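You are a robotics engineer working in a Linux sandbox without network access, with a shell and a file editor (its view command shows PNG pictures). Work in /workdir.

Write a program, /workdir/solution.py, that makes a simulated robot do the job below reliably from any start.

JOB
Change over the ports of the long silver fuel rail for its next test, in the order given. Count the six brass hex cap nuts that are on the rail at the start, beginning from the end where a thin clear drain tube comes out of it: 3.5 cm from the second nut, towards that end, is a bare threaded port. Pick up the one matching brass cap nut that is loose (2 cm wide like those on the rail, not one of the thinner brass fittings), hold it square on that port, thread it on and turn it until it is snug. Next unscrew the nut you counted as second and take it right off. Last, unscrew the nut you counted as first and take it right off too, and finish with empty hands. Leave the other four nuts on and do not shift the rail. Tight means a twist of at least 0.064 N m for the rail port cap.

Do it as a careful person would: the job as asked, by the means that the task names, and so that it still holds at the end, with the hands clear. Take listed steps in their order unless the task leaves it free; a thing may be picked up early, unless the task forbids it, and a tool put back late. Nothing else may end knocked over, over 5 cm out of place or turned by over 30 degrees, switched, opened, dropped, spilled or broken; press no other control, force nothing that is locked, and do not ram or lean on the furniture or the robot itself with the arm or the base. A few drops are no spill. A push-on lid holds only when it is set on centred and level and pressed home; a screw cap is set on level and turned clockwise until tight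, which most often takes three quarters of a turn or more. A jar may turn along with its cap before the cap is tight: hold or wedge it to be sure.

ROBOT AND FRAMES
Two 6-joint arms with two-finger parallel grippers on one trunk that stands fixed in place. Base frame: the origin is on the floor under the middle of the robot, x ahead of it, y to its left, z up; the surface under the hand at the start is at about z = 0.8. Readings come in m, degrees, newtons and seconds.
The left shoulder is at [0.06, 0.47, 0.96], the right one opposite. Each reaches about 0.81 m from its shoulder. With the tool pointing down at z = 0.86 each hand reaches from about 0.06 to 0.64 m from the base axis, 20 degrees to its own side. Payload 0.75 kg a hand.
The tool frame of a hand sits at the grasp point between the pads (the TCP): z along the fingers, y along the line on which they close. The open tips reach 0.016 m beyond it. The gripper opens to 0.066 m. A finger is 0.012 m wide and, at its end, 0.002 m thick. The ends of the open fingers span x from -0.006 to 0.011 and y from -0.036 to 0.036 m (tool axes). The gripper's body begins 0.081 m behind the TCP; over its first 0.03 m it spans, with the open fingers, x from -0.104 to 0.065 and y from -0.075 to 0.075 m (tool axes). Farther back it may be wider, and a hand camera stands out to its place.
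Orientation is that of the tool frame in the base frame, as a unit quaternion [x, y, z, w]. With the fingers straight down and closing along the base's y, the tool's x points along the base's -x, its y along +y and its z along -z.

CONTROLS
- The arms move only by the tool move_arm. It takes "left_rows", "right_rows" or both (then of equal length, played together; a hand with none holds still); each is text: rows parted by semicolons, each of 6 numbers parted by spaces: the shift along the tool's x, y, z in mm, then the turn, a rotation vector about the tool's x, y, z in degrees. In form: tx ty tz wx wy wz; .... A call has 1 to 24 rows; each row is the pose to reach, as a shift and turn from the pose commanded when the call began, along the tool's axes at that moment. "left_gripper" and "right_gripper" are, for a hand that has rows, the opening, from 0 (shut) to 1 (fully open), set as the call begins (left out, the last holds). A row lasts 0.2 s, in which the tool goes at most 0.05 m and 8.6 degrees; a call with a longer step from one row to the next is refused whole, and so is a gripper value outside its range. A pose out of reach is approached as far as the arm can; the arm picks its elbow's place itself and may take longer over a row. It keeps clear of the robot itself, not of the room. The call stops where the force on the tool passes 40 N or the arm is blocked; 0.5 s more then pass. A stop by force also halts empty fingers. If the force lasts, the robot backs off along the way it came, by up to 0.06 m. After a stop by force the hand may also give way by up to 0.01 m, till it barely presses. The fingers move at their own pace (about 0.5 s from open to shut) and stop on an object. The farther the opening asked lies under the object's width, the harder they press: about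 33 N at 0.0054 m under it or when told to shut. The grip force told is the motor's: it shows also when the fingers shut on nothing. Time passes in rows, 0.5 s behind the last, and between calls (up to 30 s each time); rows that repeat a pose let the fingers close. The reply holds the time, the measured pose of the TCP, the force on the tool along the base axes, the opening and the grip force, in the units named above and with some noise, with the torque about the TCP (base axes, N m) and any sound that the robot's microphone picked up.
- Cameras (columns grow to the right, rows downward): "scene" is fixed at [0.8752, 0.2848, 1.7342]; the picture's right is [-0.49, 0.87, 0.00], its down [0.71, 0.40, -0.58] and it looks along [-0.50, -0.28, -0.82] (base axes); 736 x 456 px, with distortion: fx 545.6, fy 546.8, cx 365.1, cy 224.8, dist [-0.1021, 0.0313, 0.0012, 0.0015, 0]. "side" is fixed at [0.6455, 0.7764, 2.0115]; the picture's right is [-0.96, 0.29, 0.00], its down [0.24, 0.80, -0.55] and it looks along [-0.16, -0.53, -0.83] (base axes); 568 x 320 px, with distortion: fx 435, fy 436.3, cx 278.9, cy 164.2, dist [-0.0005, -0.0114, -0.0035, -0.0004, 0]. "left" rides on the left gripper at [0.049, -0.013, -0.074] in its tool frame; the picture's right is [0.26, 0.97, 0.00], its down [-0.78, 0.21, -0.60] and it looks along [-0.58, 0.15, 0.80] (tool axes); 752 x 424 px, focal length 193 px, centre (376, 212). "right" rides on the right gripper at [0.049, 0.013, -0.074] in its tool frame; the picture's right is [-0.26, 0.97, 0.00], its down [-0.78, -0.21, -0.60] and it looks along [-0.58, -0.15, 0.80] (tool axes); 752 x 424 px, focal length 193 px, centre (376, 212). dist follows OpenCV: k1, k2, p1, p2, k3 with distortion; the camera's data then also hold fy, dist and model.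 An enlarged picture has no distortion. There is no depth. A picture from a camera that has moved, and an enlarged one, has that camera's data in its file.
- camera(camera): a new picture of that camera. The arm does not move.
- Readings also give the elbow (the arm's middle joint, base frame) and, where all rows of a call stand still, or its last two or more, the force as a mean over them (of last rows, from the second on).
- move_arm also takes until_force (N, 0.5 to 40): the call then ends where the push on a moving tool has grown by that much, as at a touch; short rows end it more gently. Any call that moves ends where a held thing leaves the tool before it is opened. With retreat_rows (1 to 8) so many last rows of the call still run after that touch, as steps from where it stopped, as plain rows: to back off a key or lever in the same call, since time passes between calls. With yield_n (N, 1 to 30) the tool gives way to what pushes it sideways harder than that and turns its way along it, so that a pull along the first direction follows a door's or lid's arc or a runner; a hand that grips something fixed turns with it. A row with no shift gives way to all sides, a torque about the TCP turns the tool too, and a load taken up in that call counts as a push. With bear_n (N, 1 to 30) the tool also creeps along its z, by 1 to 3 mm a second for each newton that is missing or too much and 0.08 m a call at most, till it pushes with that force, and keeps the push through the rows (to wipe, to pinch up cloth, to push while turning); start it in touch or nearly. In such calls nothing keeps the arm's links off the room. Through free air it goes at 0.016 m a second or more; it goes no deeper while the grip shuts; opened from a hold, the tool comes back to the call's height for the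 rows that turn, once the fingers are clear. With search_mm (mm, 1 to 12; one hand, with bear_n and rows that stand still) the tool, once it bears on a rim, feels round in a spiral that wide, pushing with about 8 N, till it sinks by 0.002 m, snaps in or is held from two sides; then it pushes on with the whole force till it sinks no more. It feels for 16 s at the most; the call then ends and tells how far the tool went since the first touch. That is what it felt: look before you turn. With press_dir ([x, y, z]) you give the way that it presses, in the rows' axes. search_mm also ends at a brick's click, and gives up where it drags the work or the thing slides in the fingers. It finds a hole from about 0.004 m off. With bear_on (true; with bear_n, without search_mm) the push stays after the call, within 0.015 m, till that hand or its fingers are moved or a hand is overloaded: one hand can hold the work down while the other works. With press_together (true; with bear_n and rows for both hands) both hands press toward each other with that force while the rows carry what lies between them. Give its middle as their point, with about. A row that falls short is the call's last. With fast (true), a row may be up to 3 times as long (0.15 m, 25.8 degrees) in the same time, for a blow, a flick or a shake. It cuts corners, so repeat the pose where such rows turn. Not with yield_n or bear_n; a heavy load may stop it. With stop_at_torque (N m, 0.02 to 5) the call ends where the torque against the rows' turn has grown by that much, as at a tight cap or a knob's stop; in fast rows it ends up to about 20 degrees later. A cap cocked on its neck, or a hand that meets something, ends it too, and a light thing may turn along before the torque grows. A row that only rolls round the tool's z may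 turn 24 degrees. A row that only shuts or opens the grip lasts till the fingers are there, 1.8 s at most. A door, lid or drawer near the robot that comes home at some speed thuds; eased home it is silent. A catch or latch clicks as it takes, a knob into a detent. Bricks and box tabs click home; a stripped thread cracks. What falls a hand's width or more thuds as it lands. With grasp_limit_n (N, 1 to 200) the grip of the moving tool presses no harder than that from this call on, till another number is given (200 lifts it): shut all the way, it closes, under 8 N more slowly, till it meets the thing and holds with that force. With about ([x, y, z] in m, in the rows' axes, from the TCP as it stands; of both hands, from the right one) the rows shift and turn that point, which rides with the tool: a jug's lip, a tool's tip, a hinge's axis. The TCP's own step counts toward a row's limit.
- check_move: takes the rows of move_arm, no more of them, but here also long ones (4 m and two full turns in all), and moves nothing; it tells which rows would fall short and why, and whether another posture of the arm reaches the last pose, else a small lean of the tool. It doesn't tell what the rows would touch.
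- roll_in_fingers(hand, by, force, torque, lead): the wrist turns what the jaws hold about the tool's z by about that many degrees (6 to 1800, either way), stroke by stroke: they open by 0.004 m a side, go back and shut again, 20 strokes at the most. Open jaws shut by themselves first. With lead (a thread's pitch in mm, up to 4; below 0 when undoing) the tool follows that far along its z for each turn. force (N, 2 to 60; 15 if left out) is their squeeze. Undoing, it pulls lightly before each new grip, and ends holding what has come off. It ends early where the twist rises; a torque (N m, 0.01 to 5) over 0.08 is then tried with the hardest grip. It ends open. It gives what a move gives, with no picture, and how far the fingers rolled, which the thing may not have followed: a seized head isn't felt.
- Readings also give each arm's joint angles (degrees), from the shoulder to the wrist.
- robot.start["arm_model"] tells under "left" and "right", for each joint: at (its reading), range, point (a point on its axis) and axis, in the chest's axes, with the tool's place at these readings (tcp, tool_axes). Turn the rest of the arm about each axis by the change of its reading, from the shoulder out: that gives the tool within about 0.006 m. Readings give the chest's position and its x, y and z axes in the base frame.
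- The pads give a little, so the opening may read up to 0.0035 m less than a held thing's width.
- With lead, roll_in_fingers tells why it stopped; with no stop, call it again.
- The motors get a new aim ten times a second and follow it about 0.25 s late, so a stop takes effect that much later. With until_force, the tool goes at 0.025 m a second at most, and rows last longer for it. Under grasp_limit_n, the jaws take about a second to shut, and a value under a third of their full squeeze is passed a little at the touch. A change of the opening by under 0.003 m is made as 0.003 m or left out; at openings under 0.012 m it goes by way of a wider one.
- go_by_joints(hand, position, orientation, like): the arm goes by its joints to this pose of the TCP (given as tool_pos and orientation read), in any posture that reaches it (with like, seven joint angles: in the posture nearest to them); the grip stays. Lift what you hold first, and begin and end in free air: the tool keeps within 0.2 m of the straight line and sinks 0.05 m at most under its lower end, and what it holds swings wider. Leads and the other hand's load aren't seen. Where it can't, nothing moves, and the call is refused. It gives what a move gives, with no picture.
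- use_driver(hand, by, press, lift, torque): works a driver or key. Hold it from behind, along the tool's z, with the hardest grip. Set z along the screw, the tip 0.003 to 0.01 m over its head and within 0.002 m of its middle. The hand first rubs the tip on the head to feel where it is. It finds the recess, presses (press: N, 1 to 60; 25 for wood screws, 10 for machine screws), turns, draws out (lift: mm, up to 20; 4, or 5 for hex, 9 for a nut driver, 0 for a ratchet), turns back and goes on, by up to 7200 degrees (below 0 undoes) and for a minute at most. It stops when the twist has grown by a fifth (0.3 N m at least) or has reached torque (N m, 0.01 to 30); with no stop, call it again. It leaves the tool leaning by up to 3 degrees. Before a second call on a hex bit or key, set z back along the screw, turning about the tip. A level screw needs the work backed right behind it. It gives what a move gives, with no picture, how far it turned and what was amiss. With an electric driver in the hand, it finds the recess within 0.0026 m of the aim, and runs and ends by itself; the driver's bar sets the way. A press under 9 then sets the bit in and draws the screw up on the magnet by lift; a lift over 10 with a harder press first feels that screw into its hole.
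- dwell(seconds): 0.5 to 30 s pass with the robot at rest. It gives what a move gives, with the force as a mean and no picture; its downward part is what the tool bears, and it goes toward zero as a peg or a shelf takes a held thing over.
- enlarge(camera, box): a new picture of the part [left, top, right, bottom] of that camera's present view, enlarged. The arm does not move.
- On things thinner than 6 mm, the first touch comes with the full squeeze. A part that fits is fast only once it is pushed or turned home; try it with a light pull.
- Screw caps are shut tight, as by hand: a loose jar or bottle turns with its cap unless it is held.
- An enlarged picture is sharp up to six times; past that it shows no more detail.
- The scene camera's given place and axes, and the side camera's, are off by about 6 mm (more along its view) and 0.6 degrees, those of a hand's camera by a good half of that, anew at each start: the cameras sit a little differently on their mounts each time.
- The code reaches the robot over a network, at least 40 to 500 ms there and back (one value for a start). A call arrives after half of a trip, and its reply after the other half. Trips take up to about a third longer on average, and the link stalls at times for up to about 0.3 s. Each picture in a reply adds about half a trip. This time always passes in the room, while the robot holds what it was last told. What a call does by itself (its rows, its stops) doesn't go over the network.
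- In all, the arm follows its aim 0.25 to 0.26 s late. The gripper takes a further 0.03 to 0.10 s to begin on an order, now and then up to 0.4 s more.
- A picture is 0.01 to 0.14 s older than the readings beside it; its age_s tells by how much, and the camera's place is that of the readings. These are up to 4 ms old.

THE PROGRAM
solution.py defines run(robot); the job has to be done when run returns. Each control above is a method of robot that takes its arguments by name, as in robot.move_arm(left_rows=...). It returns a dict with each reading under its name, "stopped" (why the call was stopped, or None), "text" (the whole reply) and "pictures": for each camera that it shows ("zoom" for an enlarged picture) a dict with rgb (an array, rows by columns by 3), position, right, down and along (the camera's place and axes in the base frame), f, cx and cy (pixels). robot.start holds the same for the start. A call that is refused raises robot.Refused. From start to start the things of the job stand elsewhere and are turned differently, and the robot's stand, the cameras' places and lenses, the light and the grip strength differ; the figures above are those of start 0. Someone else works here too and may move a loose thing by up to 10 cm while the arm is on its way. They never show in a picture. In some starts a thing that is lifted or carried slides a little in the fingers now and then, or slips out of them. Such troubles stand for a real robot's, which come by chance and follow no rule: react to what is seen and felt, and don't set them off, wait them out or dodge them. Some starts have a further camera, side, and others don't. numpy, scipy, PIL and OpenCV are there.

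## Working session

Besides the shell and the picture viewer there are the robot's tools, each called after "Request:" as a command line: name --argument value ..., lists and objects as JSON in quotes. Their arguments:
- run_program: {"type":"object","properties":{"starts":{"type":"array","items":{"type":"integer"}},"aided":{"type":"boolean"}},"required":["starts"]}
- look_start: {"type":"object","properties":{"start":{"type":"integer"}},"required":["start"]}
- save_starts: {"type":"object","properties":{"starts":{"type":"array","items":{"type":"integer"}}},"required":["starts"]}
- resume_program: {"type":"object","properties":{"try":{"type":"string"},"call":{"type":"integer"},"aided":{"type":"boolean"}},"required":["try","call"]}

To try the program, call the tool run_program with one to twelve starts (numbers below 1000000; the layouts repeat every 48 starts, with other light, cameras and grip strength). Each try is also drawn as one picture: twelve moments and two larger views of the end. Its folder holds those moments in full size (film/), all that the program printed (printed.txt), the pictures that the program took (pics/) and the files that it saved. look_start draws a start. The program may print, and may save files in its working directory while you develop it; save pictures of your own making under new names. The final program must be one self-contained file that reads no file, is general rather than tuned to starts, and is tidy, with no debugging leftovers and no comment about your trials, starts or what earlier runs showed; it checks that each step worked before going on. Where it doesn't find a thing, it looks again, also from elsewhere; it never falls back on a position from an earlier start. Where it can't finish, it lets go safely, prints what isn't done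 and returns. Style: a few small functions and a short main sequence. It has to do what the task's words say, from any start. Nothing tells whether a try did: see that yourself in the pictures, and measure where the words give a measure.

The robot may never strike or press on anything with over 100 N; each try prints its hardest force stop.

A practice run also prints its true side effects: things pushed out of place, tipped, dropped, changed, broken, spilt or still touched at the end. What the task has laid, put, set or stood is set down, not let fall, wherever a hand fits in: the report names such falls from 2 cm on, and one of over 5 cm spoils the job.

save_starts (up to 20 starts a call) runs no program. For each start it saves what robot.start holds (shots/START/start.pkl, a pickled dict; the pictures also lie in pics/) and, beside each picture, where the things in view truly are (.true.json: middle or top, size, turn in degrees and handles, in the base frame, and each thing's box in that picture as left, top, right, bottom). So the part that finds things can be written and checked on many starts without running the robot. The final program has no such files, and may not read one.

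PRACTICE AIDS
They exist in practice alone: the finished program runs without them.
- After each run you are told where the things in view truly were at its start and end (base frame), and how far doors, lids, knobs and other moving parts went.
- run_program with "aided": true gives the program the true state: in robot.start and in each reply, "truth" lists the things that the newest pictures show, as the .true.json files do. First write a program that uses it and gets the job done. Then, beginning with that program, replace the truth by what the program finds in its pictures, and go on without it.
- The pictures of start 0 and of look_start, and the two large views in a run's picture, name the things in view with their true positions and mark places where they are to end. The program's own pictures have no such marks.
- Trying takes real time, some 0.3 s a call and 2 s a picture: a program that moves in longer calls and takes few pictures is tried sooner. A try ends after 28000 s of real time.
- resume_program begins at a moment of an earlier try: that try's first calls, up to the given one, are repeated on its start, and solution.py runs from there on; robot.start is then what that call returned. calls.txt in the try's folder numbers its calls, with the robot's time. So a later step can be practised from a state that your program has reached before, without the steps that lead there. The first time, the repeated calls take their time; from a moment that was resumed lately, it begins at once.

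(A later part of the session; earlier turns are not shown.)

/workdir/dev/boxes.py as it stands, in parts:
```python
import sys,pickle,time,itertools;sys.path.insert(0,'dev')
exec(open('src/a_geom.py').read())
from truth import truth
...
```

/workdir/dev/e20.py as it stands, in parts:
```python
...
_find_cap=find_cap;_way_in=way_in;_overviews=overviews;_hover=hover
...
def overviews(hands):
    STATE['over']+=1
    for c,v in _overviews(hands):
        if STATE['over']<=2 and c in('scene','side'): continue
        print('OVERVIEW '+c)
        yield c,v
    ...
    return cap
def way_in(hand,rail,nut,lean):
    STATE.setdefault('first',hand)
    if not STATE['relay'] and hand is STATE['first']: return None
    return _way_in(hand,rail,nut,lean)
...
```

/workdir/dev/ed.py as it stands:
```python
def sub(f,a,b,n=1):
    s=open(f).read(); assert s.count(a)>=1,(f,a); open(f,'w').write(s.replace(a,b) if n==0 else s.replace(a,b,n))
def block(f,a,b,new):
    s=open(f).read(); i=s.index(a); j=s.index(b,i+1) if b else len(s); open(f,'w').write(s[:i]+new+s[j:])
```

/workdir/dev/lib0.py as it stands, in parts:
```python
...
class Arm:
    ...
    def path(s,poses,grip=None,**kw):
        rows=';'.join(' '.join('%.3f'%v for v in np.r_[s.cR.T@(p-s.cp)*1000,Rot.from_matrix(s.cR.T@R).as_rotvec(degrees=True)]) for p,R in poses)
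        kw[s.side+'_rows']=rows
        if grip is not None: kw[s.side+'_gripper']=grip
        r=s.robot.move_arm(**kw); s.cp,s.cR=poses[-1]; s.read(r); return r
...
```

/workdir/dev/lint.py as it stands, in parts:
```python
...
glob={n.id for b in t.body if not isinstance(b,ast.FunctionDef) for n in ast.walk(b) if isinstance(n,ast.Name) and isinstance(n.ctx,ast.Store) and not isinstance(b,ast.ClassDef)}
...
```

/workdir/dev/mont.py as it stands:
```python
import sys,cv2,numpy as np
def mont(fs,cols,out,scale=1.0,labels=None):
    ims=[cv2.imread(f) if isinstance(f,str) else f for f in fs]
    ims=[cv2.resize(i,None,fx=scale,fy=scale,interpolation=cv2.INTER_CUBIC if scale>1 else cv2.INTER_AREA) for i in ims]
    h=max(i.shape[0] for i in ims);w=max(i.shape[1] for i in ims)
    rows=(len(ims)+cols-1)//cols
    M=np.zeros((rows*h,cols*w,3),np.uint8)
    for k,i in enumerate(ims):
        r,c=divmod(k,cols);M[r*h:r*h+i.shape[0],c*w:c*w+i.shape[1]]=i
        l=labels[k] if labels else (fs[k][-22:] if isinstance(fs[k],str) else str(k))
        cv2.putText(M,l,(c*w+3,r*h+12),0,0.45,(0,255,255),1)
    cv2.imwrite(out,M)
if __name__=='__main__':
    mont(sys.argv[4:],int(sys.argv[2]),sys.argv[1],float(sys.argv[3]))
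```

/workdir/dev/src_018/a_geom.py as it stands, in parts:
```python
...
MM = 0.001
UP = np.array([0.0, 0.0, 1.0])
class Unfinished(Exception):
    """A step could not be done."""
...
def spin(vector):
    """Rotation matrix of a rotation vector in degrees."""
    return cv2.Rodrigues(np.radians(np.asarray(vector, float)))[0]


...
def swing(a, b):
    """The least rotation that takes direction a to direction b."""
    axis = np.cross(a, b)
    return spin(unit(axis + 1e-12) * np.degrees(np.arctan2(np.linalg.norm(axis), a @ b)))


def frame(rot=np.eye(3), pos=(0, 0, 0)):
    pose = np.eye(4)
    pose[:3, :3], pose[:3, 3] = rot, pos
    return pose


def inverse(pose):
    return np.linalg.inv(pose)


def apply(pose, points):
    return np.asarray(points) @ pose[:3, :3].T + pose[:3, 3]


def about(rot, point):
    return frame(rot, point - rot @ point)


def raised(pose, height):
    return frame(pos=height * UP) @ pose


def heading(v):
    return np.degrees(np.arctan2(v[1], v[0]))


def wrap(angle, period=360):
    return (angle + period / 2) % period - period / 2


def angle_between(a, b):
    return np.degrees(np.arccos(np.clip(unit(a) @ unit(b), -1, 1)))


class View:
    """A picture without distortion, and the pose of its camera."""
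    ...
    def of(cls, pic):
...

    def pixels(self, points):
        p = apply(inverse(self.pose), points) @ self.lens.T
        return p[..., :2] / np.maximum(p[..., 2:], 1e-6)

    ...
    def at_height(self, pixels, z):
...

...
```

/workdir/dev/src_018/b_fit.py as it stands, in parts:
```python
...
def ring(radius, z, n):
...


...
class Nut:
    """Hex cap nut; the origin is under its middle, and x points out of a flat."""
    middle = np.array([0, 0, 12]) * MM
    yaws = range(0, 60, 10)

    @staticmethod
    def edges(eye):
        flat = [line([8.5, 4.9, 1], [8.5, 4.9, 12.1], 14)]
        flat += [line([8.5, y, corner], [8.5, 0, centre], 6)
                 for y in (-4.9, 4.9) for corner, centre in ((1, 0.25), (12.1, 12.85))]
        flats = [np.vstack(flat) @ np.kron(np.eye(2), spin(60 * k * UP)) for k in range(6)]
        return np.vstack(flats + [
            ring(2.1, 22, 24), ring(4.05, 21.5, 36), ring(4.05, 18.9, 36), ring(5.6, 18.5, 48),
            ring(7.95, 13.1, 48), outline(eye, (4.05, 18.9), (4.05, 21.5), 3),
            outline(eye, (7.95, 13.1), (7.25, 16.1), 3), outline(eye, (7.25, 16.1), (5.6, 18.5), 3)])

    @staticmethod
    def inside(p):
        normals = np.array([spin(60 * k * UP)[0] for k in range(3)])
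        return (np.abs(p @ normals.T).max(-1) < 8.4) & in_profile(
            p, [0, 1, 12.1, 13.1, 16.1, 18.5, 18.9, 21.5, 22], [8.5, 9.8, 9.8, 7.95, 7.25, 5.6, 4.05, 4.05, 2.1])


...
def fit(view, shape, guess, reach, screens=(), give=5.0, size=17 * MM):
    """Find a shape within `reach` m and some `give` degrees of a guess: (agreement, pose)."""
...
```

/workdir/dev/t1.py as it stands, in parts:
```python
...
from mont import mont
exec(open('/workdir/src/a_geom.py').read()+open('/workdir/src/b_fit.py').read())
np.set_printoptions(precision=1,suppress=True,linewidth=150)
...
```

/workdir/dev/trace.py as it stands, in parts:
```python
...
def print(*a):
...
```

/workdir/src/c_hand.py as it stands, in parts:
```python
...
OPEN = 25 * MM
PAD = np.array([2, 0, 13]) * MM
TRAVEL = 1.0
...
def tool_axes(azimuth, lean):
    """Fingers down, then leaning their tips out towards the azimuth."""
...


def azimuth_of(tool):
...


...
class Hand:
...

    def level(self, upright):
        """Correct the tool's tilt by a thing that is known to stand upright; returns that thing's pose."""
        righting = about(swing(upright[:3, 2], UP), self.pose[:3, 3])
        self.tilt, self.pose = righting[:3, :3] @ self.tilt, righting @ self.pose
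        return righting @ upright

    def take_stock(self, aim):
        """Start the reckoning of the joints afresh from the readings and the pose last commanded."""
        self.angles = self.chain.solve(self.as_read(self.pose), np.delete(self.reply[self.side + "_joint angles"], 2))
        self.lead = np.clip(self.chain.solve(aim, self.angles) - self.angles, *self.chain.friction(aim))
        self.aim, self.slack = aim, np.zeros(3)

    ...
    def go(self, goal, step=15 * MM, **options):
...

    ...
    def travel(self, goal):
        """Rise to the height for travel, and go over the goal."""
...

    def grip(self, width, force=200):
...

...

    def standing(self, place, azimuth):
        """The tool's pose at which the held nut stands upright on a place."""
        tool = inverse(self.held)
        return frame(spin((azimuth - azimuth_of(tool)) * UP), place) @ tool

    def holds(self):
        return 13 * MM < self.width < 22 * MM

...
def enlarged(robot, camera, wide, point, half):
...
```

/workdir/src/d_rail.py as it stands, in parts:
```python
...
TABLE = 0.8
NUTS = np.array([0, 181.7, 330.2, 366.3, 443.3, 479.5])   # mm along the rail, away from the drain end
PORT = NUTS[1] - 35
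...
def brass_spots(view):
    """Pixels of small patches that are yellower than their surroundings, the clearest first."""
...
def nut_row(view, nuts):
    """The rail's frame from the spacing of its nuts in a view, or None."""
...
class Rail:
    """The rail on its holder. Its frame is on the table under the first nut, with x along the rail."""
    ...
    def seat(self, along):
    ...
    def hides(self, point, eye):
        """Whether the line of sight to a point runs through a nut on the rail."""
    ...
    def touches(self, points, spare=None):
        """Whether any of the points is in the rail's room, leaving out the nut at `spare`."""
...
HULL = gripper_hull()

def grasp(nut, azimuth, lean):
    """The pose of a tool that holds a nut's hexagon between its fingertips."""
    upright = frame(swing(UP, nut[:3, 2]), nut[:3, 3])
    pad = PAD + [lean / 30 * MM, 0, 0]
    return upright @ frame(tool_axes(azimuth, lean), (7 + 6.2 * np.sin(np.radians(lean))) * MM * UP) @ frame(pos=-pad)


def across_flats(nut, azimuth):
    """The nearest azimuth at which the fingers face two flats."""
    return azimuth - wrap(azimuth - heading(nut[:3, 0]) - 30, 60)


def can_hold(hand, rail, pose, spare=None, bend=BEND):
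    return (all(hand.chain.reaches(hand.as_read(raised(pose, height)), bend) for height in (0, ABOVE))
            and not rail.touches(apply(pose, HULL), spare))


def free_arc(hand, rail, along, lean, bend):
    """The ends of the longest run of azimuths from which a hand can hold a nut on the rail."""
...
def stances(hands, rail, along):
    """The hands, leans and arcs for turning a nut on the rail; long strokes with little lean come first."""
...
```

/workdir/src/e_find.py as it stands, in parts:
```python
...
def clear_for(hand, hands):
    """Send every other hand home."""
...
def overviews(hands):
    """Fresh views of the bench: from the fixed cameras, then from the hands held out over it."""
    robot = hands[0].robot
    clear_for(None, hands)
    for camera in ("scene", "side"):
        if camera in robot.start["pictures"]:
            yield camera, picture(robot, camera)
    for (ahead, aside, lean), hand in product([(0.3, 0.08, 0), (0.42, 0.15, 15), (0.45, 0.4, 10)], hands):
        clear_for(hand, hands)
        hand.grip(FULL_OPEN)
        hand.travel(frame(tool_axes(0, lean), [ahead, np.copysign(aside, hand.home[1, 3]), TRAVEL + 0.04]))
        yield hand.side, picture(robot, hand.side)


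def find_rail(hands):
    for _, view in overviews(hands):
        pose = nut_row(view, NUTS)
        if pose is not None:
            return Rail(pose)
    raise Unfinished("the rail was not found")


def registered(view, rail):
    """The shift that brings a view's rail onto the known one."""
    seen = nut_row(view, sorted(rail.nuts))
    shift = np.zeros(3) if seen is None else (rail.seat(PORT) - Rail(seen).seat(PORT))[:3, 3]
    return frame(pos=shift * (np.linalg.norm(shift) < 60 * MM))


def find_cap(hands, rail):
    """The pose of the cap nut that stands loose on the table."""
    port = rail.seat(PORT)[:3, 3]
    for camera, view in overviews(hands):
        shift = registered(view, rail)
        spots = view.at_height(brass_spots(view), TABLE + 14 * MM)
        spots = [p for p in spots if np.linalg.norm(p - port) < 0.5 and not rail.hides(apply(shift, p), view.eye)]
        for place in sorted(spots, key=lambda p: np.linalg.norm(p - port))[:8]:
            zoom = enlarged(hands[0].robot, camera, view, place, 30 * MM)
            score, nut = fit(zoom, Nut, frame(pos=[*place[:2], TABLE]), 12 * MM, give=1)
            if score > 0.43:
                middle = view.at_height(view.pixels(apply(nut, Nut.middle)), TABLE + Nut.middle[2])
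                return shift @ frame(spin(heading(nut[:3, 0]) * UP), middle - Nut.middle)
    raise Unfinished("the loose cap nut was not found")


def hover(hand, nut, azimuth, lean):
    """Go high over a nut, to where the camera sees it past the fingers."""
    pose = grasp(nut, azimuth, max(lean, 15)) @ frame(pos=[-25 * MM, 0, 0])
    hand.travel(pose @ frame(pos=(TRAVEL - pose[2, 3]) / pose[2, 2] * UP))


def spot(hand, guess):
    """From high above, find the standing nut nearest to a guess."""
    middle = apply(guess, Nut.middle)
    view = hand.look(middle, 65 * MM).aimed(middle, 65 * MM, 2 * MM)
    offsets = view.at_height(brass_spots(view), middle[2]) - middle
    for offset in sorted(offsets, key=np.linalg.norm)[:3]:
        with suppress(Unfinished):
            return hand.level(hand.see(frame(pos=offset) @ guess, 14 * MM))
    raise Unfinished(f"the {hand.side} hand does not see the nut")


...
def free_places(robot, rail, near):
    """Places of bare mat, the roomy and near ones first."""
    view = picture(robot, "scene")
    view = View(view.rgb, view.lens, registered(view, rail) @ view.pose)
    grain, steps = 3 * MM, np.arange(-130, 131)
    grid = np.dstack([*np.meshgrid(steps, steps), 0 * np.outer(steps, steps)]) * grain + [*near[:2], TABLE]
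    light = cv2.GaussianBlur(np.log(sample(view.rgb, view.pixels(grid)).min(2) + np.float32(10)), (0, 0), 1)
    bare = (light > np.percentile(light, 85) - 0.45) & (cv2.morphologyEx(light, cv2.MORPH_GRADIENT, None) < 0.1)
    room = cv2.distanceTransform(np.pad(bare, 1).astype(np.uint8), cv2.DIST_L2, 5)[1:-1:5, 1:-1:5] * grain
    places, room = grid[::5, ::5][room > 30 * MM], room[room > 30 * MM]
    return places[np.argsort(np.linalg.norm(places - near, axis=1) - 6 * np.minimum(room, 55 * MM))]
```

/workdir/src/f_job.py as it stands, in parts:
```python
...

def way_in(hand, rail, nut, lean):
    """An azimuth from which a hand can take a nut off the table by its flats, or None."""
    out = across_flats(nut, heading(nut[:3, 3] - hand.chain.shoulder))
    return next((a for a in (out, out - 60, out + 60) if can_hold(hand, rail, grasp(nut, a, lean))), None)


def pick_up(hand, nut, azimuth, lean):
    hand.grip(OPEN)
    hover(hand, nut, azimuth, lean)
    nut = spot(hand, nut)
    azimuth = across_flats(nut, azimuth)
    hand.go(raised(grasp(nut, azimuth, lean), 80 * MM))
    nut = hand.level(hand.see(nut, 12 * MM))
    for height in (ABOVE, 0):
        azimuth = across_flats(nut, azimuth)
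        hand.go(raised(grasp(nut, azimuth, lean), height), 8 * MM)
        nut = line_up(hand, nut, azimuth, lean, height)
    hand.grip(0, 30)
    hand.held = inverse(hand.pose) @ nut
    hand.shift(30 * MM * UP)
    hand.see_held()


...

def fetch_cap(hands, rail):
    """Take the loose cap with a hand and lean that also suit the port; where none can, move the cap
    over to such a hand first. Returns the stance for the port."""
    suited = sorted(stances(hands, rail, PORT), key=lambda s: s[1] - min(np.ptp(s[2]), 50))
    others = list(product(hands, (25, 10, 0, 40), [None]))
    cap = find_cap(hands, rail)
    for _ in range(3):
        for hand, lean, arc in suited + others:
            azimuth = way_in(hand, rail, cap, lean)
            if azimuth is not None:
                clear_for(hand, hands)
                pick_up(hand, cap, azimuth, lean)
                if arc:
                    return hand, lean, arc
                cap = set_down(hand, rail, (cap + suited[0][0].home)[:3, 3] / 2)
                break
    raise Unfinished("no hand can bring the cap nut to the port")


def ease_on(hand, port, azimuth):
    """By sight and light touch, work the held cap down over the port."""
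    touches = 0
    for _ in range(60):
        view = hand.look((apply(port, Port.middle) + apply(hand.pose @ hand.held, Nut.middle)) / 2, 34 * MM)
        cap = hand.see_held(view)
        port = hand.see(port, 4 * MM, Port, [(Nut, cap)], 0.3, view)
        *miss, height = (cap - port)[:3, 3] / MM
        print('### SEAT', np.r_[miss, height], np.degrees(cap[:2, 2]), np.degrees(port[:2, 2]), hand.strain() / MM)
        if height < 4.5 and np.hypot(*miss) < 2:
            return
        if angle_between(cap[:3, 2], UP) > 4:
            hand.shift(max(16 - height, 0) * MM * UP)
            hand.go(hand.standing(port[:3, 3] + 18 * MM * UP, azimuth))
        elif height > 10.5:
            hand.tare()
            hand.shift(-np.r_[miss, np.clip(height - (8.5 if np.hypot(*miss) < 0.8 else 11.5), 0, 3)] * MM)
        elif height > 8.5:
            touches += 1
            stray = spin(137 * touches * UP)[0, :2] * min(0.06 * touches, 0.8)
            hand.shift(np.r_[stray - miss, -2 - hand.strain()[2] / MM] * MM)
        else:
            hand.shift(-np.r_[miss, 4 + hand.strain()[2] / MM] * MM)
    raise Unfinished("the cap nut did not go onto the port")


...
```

Request:
run_program --starts '[58,50,51,65]' --aided true

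```text
start 58: the program ran to its end; ended at 34 s after 33 calls; force stops 0; side effects: none; picture: runs/020_start58/film.png
truly, at the start (base frame, m): fuel rail assembly middle [0.466, -0.085, 0.844], turned 2.0 degrees; rail port cap middle [0.3, -0.15, 0.811], turned -90.0 degrees; holder drain tube middle [0.49, -0.117, 0.845]; rail port cap middle [0.554, -0.199, 0.879], turned 2.0 degrees; rail port cap middle [0.556, -0.235, 0.879], turned 2.0 degrees; rail port cap middle [0.547, -0.051, 0.879], turned 2.0 degrees; rail port cap middle [0.538, 0.13, 0.879], turned 2.0 degrees; rail port cap middle [0.56, -0.312, 0.879], turned 2.0 degrees; rail port cap middle [0.561, -0.348, 0.879], turned 2.0 degrees; large centring ring middle [0.683, -0.132, 0.807], turned -90.0 degrees; drilled centring ring middle [0.689, -0.245, 0.807], turned -90.0 degrees
truly, at the end (base frame, m): fuel rail assembly middle [0.466, -0.085, 0.844], turned 2.0 degrees; rail port cap middle [0.561, -0.348, 0.879], turned 2.0 degrees; rail port cap middle [0.56, -0.312, 0.879], turned 2.0 degrees; rail port cap middle [0.556, -0.235, 0.879], turned 2.0 degrees; socket latch button middle [0.6, -0.665, 0.883], slid to -0.0 (shut 0.0, open 0.004); rail port cap middle [0.554, -0.199, 0.879], turned 2.0 degrees; clip jaw lever middle [0.635, 0.39, 0.804], turned to -0.0 degrees (shut 0.0, open 26.0); crocodile clip middle [0.635, 0.377, 0.804], turned -90.0 degrees; rail port cap middle [0.3, -0.15, 0.811], turned -90.0 degrees; clip jaw lever middle [0.67, 0.396, 0.804], turned to -0.0 degrees (shut 0.0, open 26.0); crocodile clip middle [0.676, 0.387, 0.804], turned -90.0 degrees; rail port cap middle [0.538, 0.13, 0.879], turned 2.0 degrees; holder drain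 tube middle [0.49, -0.117, 0.845]; A15 big round plug middle [0.694, 0.364, 0.809], turned 5.0 degrees; wiring loom middle [0.701, 0.605, 0.818], turned -90.0 degrees; two-clip lead middle [0.655, 0.277, 0.802]
truly, parts that move: clip jaw lever turns from 0 (shut) to 26 (open) degrees: -0 at the start, -0 to -0 on the way, -0 at the end; clip jaw lever turns from 0 (shut) to 26 (open) degrees: -0 at the start, -0 to -0 on the way, -0 at the end; socket latch button slides from 0 (shut) to 4 (open) mm: -0 at the start, -0 to -0 on the way, -0 at the end
11 OVERVIEW left
15 OVERVIEW right
19 OVERVIEW left
23 OVERVIEW right
27 OVERVIEW left
31 OVERVIEW right
31 Not done: cap the bare port tightly, take off the second nut, take off the first nut, empty the hands (the rail was not found).
REAL 28 s

start 50: the program ran to its end; ended at 37 s after 33 calls; force stops 0; side effects: none; picture: runs/020_start50/film.png
truly, at the start (base frame, m): fuel rail assembly middle [0.553, 0.197, 0.844], turned 180.0 degrees; rail port cap middle [0.471, -0.015, 0.879], turned 180.0 degrees; rail port cap middle [0.4, 0.0, 0.811], turned -90.0 degrees; rail drain tube middle [0.31, -0.121, 0.795]; rail port cap middle [0.471, 0.166, 0.879], turned 180.0 degrees; rail port cap middle [0.47, 0.315, 0.879], turned 180.0 degrees; rail port cap middle [0.47, 0.351, 0.879], turned 180.0 degrees; holder drain tube middle [0.53, 0.23, 0.845]; rail port cap middle [0.47, 0.428, 0.879], turned 180.0 degrees; rail port cap middle [0.47, 0.464, 0.879], turned 180.0 degrees
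truly, at the end (base frame, m): fuel rail assembly middle [0.553, 0.197, 0.844], turned 180.0 degrees; rail port cap middle [0.47, 0.464, 0.879], turned 180.0 degrees; rail port cap middle [0.47, 0.428, 0.879], turned 180.0 degrees; rail port cap middle [0.47, 0.351, 0.879], turned 180.0 degrees; rail port cap middle [0.47, 0.315, 0.879], turned 180.0 degrees; holder drain tube middle [0.53, 0.23, 0.845]; rail port cap middle [0.471, 0.166, 0.879], turned 180.0 degrees; socket latch button middle [0.7, -0.515, 0.883], slid to -0.0 (shut 0.0, open 0.004); rail drain tube middle [0.31, -0.121, 0.795]; test key middle [0.708, -0.639, 0.863], slid to -0.0 (shut 0.0, open 0.002)
truly, parts that move: socket latch button slides from 0 (shut) to 4 (open) mm: -0 at the start, -0 to -0 on the way, -0 at the end; test key slides from 0 (shut) to 2 (open) mm: -0 at the start, -0 to -0 on the way, -0 at the end; clip jaw lever turns from 0 (shut) to 26 (open) degrees: -0 at the start, -0 to -0 on the way, -0 at the end; clip jaw lever turns from 0 (shut) to 26 (open) degrees: -0 at the start, -0 to -0 on the way, -0 at the end
11 OVERVIEW left
15 OVERVIEW right
19 OVERVIEW left
23 OVERVIEW right
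27 OVERVIEW left
31 OVERVIEW right
31 Not done: cap the bare port tightly, take off the second nut, take off the first nut, empty the hands (the rail was not found).
REAL 29 s

start 51: the program ran to its end; ended at 183 s after 142 calls; force stops 0; side effects: none; picture: runs/020_start51/film.png
truly, at the start (base frame, m): fuel rail assembly middle [0.477, 0.047, 0.844], turned -179.0 degrees; rail port cap middle [0.391, 0.163, 0.879], turned -179.0 degrees; rail port cap middle [0.39, 0.199, 0.879], turned -179.0 degrees; rail port cap middle [0.396, 0.014, 0.879], turned -179.0 degrees; rail port cap middle [0.388, 0.276, 0.879], turned -179.0 degrees; holder drain tube middle [0.454, 0.079, 0.845]; rail port cap middle [0.401, -0.167, 0.879], turned -179.0 degrees; rail port cap middle [0.386, 0.312, 0.879], turned -179.0 degrees; rail port cap middle [0.3, 0.0, 0.811], turned -90.0 degrees; rail drain tube middle [0.239, -0.3, 0.838]; small centring ring middle [0.684, 0.121, 0.807], turned -90.0 degrees; large centring ring middle [0.683, 0.018, 0.807], turned -90.0 degrees; two-clip lead housing middle [0.651, 0.316, 0.808], turned -179.0 degrees
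truly, at the end (base frame, m): fuel rail assembly middle [0.477, 0.047, 0.844], turned -179.0 degrees; rail port cap middle [0.386, 0.312, 0.879], turned -179.0 degrees; rail port cap middle [0.388, 0.276, 0.879], turned -179.0 degrees; rail drain tube middle [0.239, -0.3, 0.838]; socket latch button middle [0.6, -0.515, 0.883], slid to -0.0 (shut 0.0, open 0.004); rail port cap middle [0.39, 0.199, 0.879], turned -179.0 degrees; rail port cap middle [0.401, -0.167, 0.879], turned -179.0 degrees; rail port cap middle [0.391, 0.163, 0.879], turned -179.0 degrees; crocodile clip middle [0.635, 0.527, 0.804], turned -90.0 degrees; clip jaw lever middle [0.635, 0.54, 0.804], turned to -0.0 degrees (shut 0.0, open 26.0); two-clip lead middle [0.654, 0.427, 0.802]; two-clip lead middle [0.661, 0.425, 0.803]; clip jaw lever middle [0.67, 0.546, 0.804], turned to -0.0 degrees (shut 0.0, open 26.0); crocodile clip middle [0.676, 0.537, 0.804], turned -90.0 degrees; two-clip lead housing middle [0.651, 0.316, 0.808], turned -179.0 degrees; A15 big round plug middle [0.694, 0.514, 0.809], turned 5.0 degrees
truly, parts that move: clip jaw lever turns from 0 (shut) to 26 (open) degrees: -0 at the start, -0 to -0 on the way, -0 at the end; clip jaw lever turns from 0 (shut) to 26 (open) degrees: -0 at the start, -0 to -0 on the way, -0 at the end; socket latch button slides from 0 (shut) to 4 (open) mm: -0 at the start, -0 to -0 on the way, -0 at the end; test key slides from 0 (shut) to 2 (open) mm: -0 at the start, -0 to -0 on the way, -0 at the end; power key slides from 0 (shut) to 2 (open) mm: -0 at the start, -0 to -0 on the way, -0 at the end; ohm key slides from 0 (shut) to 2 (open) mm: -0 at the start, -0 to -0 on the way, -0 at the end; clip jaw lever turns from 0 (shut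) to 26 (open) degrees: -0 at the start, -0 to -0 on the way, -0 at the end
11 OVERVIEW left
15 OVERVIEW right
19 OVERVIEW left
25 OVERVIEW left
27 CAP [291.3  -0.1 800. ] rail [ 411.1 -169.6  800. ] 94.9
59 SET DOWN [ 292.3 -135.1  799.9]
78 DROP
81 cap_port: the nut slipped out of the fingers
85 OVERVIEW scene
86 CAP [ 286.4 -147.4  800. ] rail [ 411.1 -169.6  800. ] 94.9
139 PLACED
REAL 291 s

start 65: the program ran to its end; ended at 110 s after 93 calls; force stops 0; side effects: rail cap tipped; picture: runs/020_start65/film.png
truly, at the start (base frame, m): fuel rail assembly middle [0.513, -0.033, 0.844], turned 0.0 degrees; rail port cap middle [0.35, -0.1, 0.811], turned -90.0 degrees; rail port cap middle [0.593, 0.18, 0.879], turned 0.0 degrees; rail port cap middle [0.595, -0.002, 0.879], turned 0.0 degrees; holder drain tube middle [0.536, -0.066, 0.845]; rail port cap middle [0.597, -0.151, 0.879], turned 0.0 degrees; rail port cap middle [0.597, -0.187, 0.879], turned 0.0 degrees; rail port cap middle [0.598, -0.264, 0.879], turned 0.0 degrees; rail port cap middle [0.598, -0.3, 0.879], turned 0.0 degrees; two-clip lead housing middle [0.701, 0.216, 0.808], turned -179.0 degrees
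truly, at the end (base frame, m): fuel rail assembly middle [0.513, -0.033, 0.844], turned 0.0 degrees; rail port cap middle [0.292, 0.396, 0.808], turned -170.0 degrees; rail port cap middle [0.598, -0.3, 0.879], turned 0.0 degrees; rail port cap middle [0.598, -0.264, 0.879], turned 0.0 degrees; socket latch button middle [0.65, -0.615, 0.883], slid to -0.0 (shut 0.0, open 0.004); rail port cap middle [0.597, -0.187, 0.879], turned 0.0 degrees; clip jaw lever middle [0.685, 0.44, 0.804], turned to -0.0 degrees (shut 0.0, open 26.0); crocodile clip middle [0.685, 0.427, 0.804], turned -90.0 degrees; rail port cap middle [0.593, 0.18, 0.879], turned 0.0 degrees; rail port cap middle [0.597, -0.151, 0.879], turned 0.0 degrees; clip jaw lever middle [0.72, 0.446, 0.804], turned to -0.0 degrees (shut 0.0, open 26.0); crocodile clip middle [0.726, 0.437, 0.804], turned -90.0 degrees; test key middle [0.658, -0.739, 0.863], slid to -0.0 (shut 0.0, open 0.002)
truly, parts that move: clip jaw lever turns from 0 (shut) to 26 (open) degrees: -0 at the start, -0 to -0 on the way, -0 at the end; clip jaw lever turns from 0 (shut) to 26 (open) degrees: -0 at the start, -0 to -0 on the way, -0 at the end; socket latch button slides from 0 (shut) to 4 (open) mm: -0 at the start, -0 to -0 on the way, -0 at the end; test key slides from 0 (shut) to 2 (open) mm: -0 at the start, -0 to -0 on the way, -0 at the end; clip jaw lever turns from 0 (shut) to 26 (open) degrees: -0 at the start, -0 to -0 on the way, -0 at the end
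11 OVERVIEW left
15 OVERVIEW right
21 OVERVIEW left
25 CAP [ 351. -119.  800.] rail [598.8 176.5 800. ] -92.0
56 SET DOWN [335.3 114.6 800.9]
79 DROP
81 cap_port: the nut slipped out of the fingers
85 OVERVIEW scene
86 CAP [ 583.1 -131.5  800. ] rail [598.8 176.5 800. ] -92.0
86 cap_port: no hand can bring the cap nut to the port
87 OVERVIEW scene
88 CAP [ 583.1 -131.5  800. ] rail [598.8 176.5 800. ] -92.0
88 cap_port: no hand can bring the cap nut to the port
89 OVERVIEW scene
90 CAP [ 583.1 -131.5  800. ] rail [598.8 176.5 800. ] -92.0
90 cap_port: no hand can bring the cap nut to the port
91 OVERVIEW scene
92 CAP [ 583.1 -131.5  800. ] rail [598.8 176.5 800. ] -92.0
92 cap_port: no hand can bring the cap nut to the port
92 Not done: cap the bare port tightly, take off the second nut, take off the first nut, empty the hands (no hand can bring the cap nut to the port).
REAL 115 s
```

```bash
cd /workdir && ls runs/020_start50/pics | tr '\n' ' '; python3 dev/mont.py dev/m.png 3 0.56 $(ls runs/020_start50/pics/*_left.png runs/020_start50/pics/*_right.png | grep -v 000_ | sort | awk 'NR>0' | tail -18 | awk 'NR%3==0'); ls runs/020_start65/pics | tail -12 | tr '\n' ' '
```

```text
000_left.json 000_left.png 000_right.json 000_right.png 000_scene.json 000_scene.png 000_side.json 000_side.png 003_zoom.json 003_zoom.png 007_zoom.json 007_zoom.png 008_scene.json 008_scene.png 009_side.json 009_side.png 012_left.json 012_left.png 017_right.json 017_right.png 022_left.json 022_left.png 027_right.json 027_right.png 032_left.json 032_left.png 037_right.json 037_right.png 039_scene.json 039_scene.png 105_zoom.json 105_zoom.png 106_scene.json 106_scene.png 107_zoom.json 107_zoom.png 108_scene.json 108_scene.png 109_zoom.json 109_zoom.png 110_scene.json 110_scene.png 
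```

View /workdir/dev/m.png

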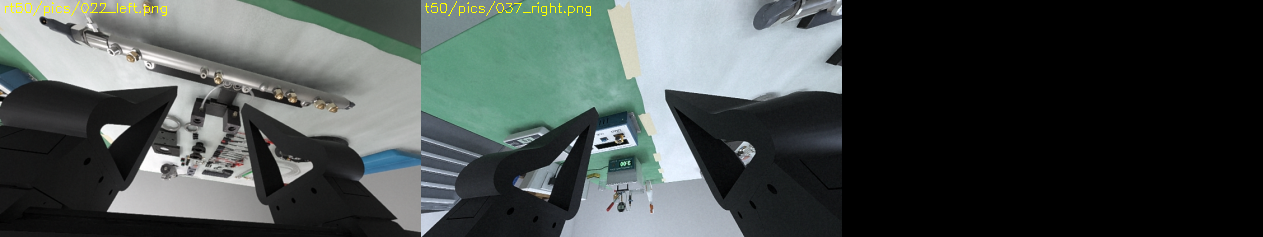

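```bash
cd /workdir && cat src/[a-f]_*.py > /tmp/sol.py && cat > dev/t5.py <<'EOF'
import sys,json,glob,time; sys.path.insert(0,'/tmp')
from sol import *
np.set_printoptions(precision=1,suppress=True)
def load(f):
    j=json.load(open(f[:-4]+'.json')); j['rgb']=cv2.imread(f)[...,::-1]; return View.of(j)
if __name__=='__main__':
  for f in sorted(glob.glob('runs/020_*/pics/0[1-3]*_[lr]*t.png')):
    v=load(f);out=[]
    for roll in (0,2,-2,4,-4,6,-6):
        w=View(v.rgb,v.lens,about(spin([roll,0,0]),v.eye)@v.pose)
        p=nut_row(w,NUTS)
        if p is not None: out.append((roll,(p[:2,3]*1000).round().tolist(),round(heading(p[:3,0]),1)))
    print(f[9:],len(brass_spots(v)),out[:3])
EOF
python3 dev/t5.py
```

```text
start50/pics/012_left.png 9 []
start50/pics/017_right.png 14 []
start50/pics/022_left.png 19 [(-2, [477.0, -8.0], np.float64(91.7)), (-4, [480.0, -23.0], np.float64(92.8))]
start50/pics/027_right.png 22 []
start50/pics/032_left.png 13 [(-2, [478.0, -4.0], np.float64(92.1)), (-4, [488.0, -15.0], np.float64(93.5))]
start50/pics/037_right.png 16 []
start51/pics/012_left.png 19 []
start51/pics/017_right.png 30 []
start51/pics/022_left.png 34 [(0, [411.0, -170.0], np.float64(94.9)), (2, [411.0, -157.0], np.float64(94.7)), (-2, [416.0, -177.0], np.float64(95.6))]
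start51/pics/029_left.png 19 [(2, [391.0, -151.0], np.float64(93.1))]
start58/pics/012_left.png 19 []
start58/pics/017_right.png 18 []
start58/pics/022_left.png 19 []
start58/pics/027_right.png 21 []
start58/pics/032_left.png 13 []
start58/pics/036_right.png 17 []
start65/pics/012_left.png 18 []
start65/pics/017_right.png 21 [(0, [599.0, 176.0], np.float64(-92.0)), (-2, [587.0, 167.0], np.float64(-89.1)), (-4, [574.0, 160.0], np.float64(-86.1))]
start65/pics/024_left.png 19 []
```

```bash
cd /workdir && cp -r src dev/src_020 && cat > /tmp/e.py <<'EOF'
import sys; sys.path.insert(0,'dev')
from ed import *
f='src/b_fit.py'
sub(f,'''    yaws = range(0, 60, 10)
''','''    yaws = range(0, 60, 10)
    flats = np.array([spin(60 * k * UP)[0] for k in range(6)])
    fallen = [frame(spin(yaw * UP)) @ frame(spin([0, 90, 0]), np.array([-12, 0, 8.5]) * MM) for yaw in range(0, 360, 20)]
''')
sub(f,'''            ring(7.95, 13.1, 48), outline''','''            ring(7.95, 13.1, 48), ring(6.8, 0, 48), outline''')
sub(f,'''        normals = np.array([spin(60 * k * UP)[0] for k in range(3)])
        return (np.abs(p @ normals.T).max(-1) < 8.4)''','''        return ((p @ Nut.flats.T).max(-1) < 8.4)''')
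f='src/c_hand.py'
block(f,'    def level(self, upright):','    def take_stock','''    def level(self, resting):
        """Correct the tool's tilt by a thing that stands upright or lies on a flat; returns that thing's pose."""
        up = max(np.vstack([UP, Nut.flats]) @ resting[:3, :3].T, key=UP.dot)
        righting = about(swing(up, UP), self.pose[:3, 3])
        self.tilt, self.pose = righting[:3, :3] @ self.tilt, righting @ self.pose
        return righting @ resting

''')
f='src/d_rail.py'
block(f,'def grasp(','def can_hold','''def grasp(nut, azimuth, lean):
    """The pose of a tool that holds a nut's hexagon between its fingertips, leaning from the nut's axis."""
    upright = frame(swing(UP, nut[:3, 2]), nut[:3, 3])
    height, pad = 7 + 6.2 * np.sin(np.radians(abs(lean))) * nut[2, 2], PAD + [abs(lean) / 30 * MM, 0, 0]
    return upright @ frame(tool_axes(azimuth, lean), height * MM * UP) @ frame(pos=-pad)


def stands(nut):
    return nut[2, 2] > 0.7


def across_flats(nut, azimuth):
    """The nearest azimuth at which the fingers face two flats, or the sides of a nut that lies."""
    square, period = (heading(nut[:3, 0]) + 30, 60) if stands(nut) else (heading(nut[:3, 2]), 180)
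    return azimuth - wrap(azimuth - square, period)


''')
sub(f,'''            and not rail.touches(apply(pose, HULL), spare))''','''            and pose[2, 2] < -0.5 and not rail.touches(apply(pose, HULL), spare))''')
f='src/e_find.py'
sub(f,'(0.42, 0.15, 15)','(0.45, 0.15, 30)')
sub(f,'TRAVEL + 0.04','TRAVEL + 0.06')
block(f,'def find_rail(','def spot(','''def find_rail(hands):
    for _, view in overviews(hands):
        for roll in (0, 2, -2, 4, -4):
            pose = nut_row(view.moved(about(spin([roll, 0, 0]), view.eye)), NUTS)
            if pose is not None:
                return Rail(pose)
    raise Unfinished("the rail was not found")


def registered(view, rail):
    """The motion that brings a view's rail onto the known one."""
    seen = nut_row(view, sorted(rail.nuts))
    return rail.pose @ inverse(seen) if seen is not None and np.abs(seen - rail.pose).max() < 0.1 else frame()


def find_cap(hands, rail):
    """The pose of the cap nut that stands loose on the table, or else lies there."""
    port, unsure = rail.seat(PORT)[:3, 3], []
    for camera, view in overviews(hands):
        shift = registered(view, rail)
        spots = view.moved(shift).at_height(brass_spots(view), TABLE + 12 * MM)
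        spots = [p for p in spots if np.linalg.norm(p - port) < 0.6 and not rail.hides(p, apply(shift, view.eye))]
        for place in sorted(spots, key=lambda p: np.linalg.norm(p - port))[:8]:
            zoom = enlarged(hands[0].robot, camera, view.moved(shift), place, 30 * MM).moved(shift)
            score, nut = resting_nut(zoom, place, frame())
            if score > 0.43:
                return nut
            unsure.append((zoom, place))
    fits = (resting_nut(zoom, place, way) for zoom, place in unsure for way in Nut.fallen)
    score, nut = max(fits, key=lambda r: r[0], default=(0, None))
    if score < 0.43:
        raise Unfinished("the loose cap nut was not found")
    return nut


def resting_nut(view, place, way):
    """How well a nut that rests in this way near a place on the table agrees with a view, and its pose."""
    guess = frame(pos=[*place[:2], TABLE]) @ way
    score, nut = fit(view, Nut, guess, 12 * MM, give=1 if stands(way) else 5)
    middle = apply(nut, Nut.middle)
    return score, frame(pos=view.at_height(view.pixels(middle), apply(guess, Nut.middle)[2]) - middle) @ nut


def hover(hand, nut, azimuth, lean):
    """Go high over a nut, to where the camera sees it past the fingers."""
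    pose = grasp(nut, azimuth, max(lean, 15, key=abs)) @ frame(pos=[-25 * MM, 0, 0])
    hand.travel(pose @ frame(pos=(TRAVEL - pose[2, 3]) / pose[2, 2] * UP))


''')
sub(f,'view = View(view.rgb, view.lens, registered(view, rail) @ view.pose)','view = view.moved(registered(view, rail))')
sub(f,'find the standing nut nearest','find the nut nearest')
f='src/a_geom.py'
sub(f,'''    def pixels(self''','''    def moved(self, motion):
        return View(self.rgb, self.lens, motion @ self.pose)

    def pixels(self''')
f='src/f_job.py'
block(f,'def way_in(','def pick_up(','''def way_in(hand, rail, nut, lean):
    """An azimuth from which a hand can take a nut off the table, or None."""
    azimuths = across_flats(nut, heading(nut[:3, 3] - hand.chain.shoulder) + np.array([0, -60, 60]))
    return next((azimuth for azimuth in azimuths if can_hold(hand, rail, grasp(nut, azimuth, lean))), None)


''')
sub(f,'(25, 10, 0, 40)','(25, 10, 0, 40, 55, -35)')
EOF
python3 /tmp/e.py; sh dev/build.sh dev/e20.py; cat src/[a-f]_*.py > /tmp/sol.py; python3 -c "
import pickle,glob,numpy as np
s=pickle.load(open(sorted(glob.glob('shots/*/start.pkl'))[0],'rb'));print(s['arm_model']['left']['range'])"; ls shots | wc -l; ls runs/020_start65/pics | grep png | tail -14 | tr '\n' ' '
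```

```text
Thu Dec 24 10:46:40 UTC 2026
[[-175.0, 175.0], [-104.0, 70.0], [0.0, 0.0], [2.0, 178.0], [-175.0, 175.0], [-105.0, 126.0], [-175.0, 175.0]]
36
081_zoom.png 083_zoom.png 086_zoom.png 088_zoom.png 092_zoom.png 102_scene.png 103_zoom.png 104_scene.png 105_zoom.png 106_scene.png 107_zoom.png 108_scene.png 109_zoom.png 110_scene.png 
```

```bash
cd /workdir && cat > /tmp/e.py <<'EOF'
import sys; sys.path.insert(0,'dev')
from ed import *
sub('src/d_rail.py','pose[2, 2] < -0.5 and','pose[2, 2] < 0 and')
block('src/c_hand.py','    def standing(','    def holds(','''    def standing(self, place, azimuth):
        """The tool's pose that stands the held nut on a place, as upright as the gripper's body allows."""
        tool = inverse(self.held)
        excess = max(angle_between(-tool[:3, 2], UP) - 57, 0)
        return frame(spin((azimuth - azimuth_of(tool)) * UP) @ spin(excess * tool[:3, 1]), place) @ tool

''')
block('src/f_job.py','def fetch_cap(','def ease_on(','''def fetch_cap(hands, rail):
    """Take the loose cap with a hand and lean that also suit the port. Where none can, or where the cap
    has fallen over, first stand it nearer to such a hand. Returns the stance for the port."""
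    suited = sorted(stances(hands, rail, PORT), key=lambda s: s[1] - min(np.ptp(s[2]), 50))
    cap = find_cap(hands, rail)
    for _ in range(3):
        leans = (25, 10, 0, 40) if stands(cap) else (70, 55, -35, 85, 115)
        for hand, lean, arc in suited * stands(cap) + [(hand, lean, None) for lean in leans for hand in hands]:
            azimuth = way_in(hand, rail, cap, lean)
            if azimuth is not None:
                clear_for(hand, hands)
                pick_up(hand, cap, azimuth, lean)
                if arc:
                    return hand, lean, arc
                cap = set_down(hand, rail, (cap + suited[0][0].home)[:3, 3] / 2)
                break
    raise Unfinished("no hand can bring the cap nut to the port")


''')
sub('src/d_rail.py','return nut[2, 2] > 0.7','return bool(nut[2, 2] > 0.7)')
EOF
python3 /tmp/e.py
cat > dev/e21.py <<'EOF'

# ==== injected fault: a drop on the way to the port
_hover=hover;_find_cap=find_cap
STATE=dict(drop=0)
def find_cap(hands,rail):
    cap=_find_cap(hands,rail)
    print('CAP %s axis %s %.0f'%(cap[:3,3]*1000,cap[:3,2],heading(cap[:3,2])));return cap
_set_down=set_down
def set_down(*a):
    r=_set_down(*a);print('SET DOWN %s'%(r[:3,3]*1000));return r
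def hover(hand,nut,azimuth,lean):
    if hand.held is not None and not STATE['drop']:
        STATE['drop']=1
        rng=np.random.default_rng(int(abs(hand.robot.start['left_tool_pos'][0])*1e4))
        hand.go(raised(hand.pose,0.04))
        hand.go(about(spin(spin(rng.uniform(0,360)*UP)[0]*25),hand.pose[:3,3])@hand.pose)
        hand.grip(OPEN);print('DROP');hand.shift(0.02*UP)
        hand.grip(0,30)
    return _hover(hand,nut,azimuth,lean)
def tighten(*a): print('PLACED')
def take_off(*a): pass
EOF
sh dev/build.sh dev/e21.py
```

```text
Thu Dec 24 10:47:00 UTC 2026
```

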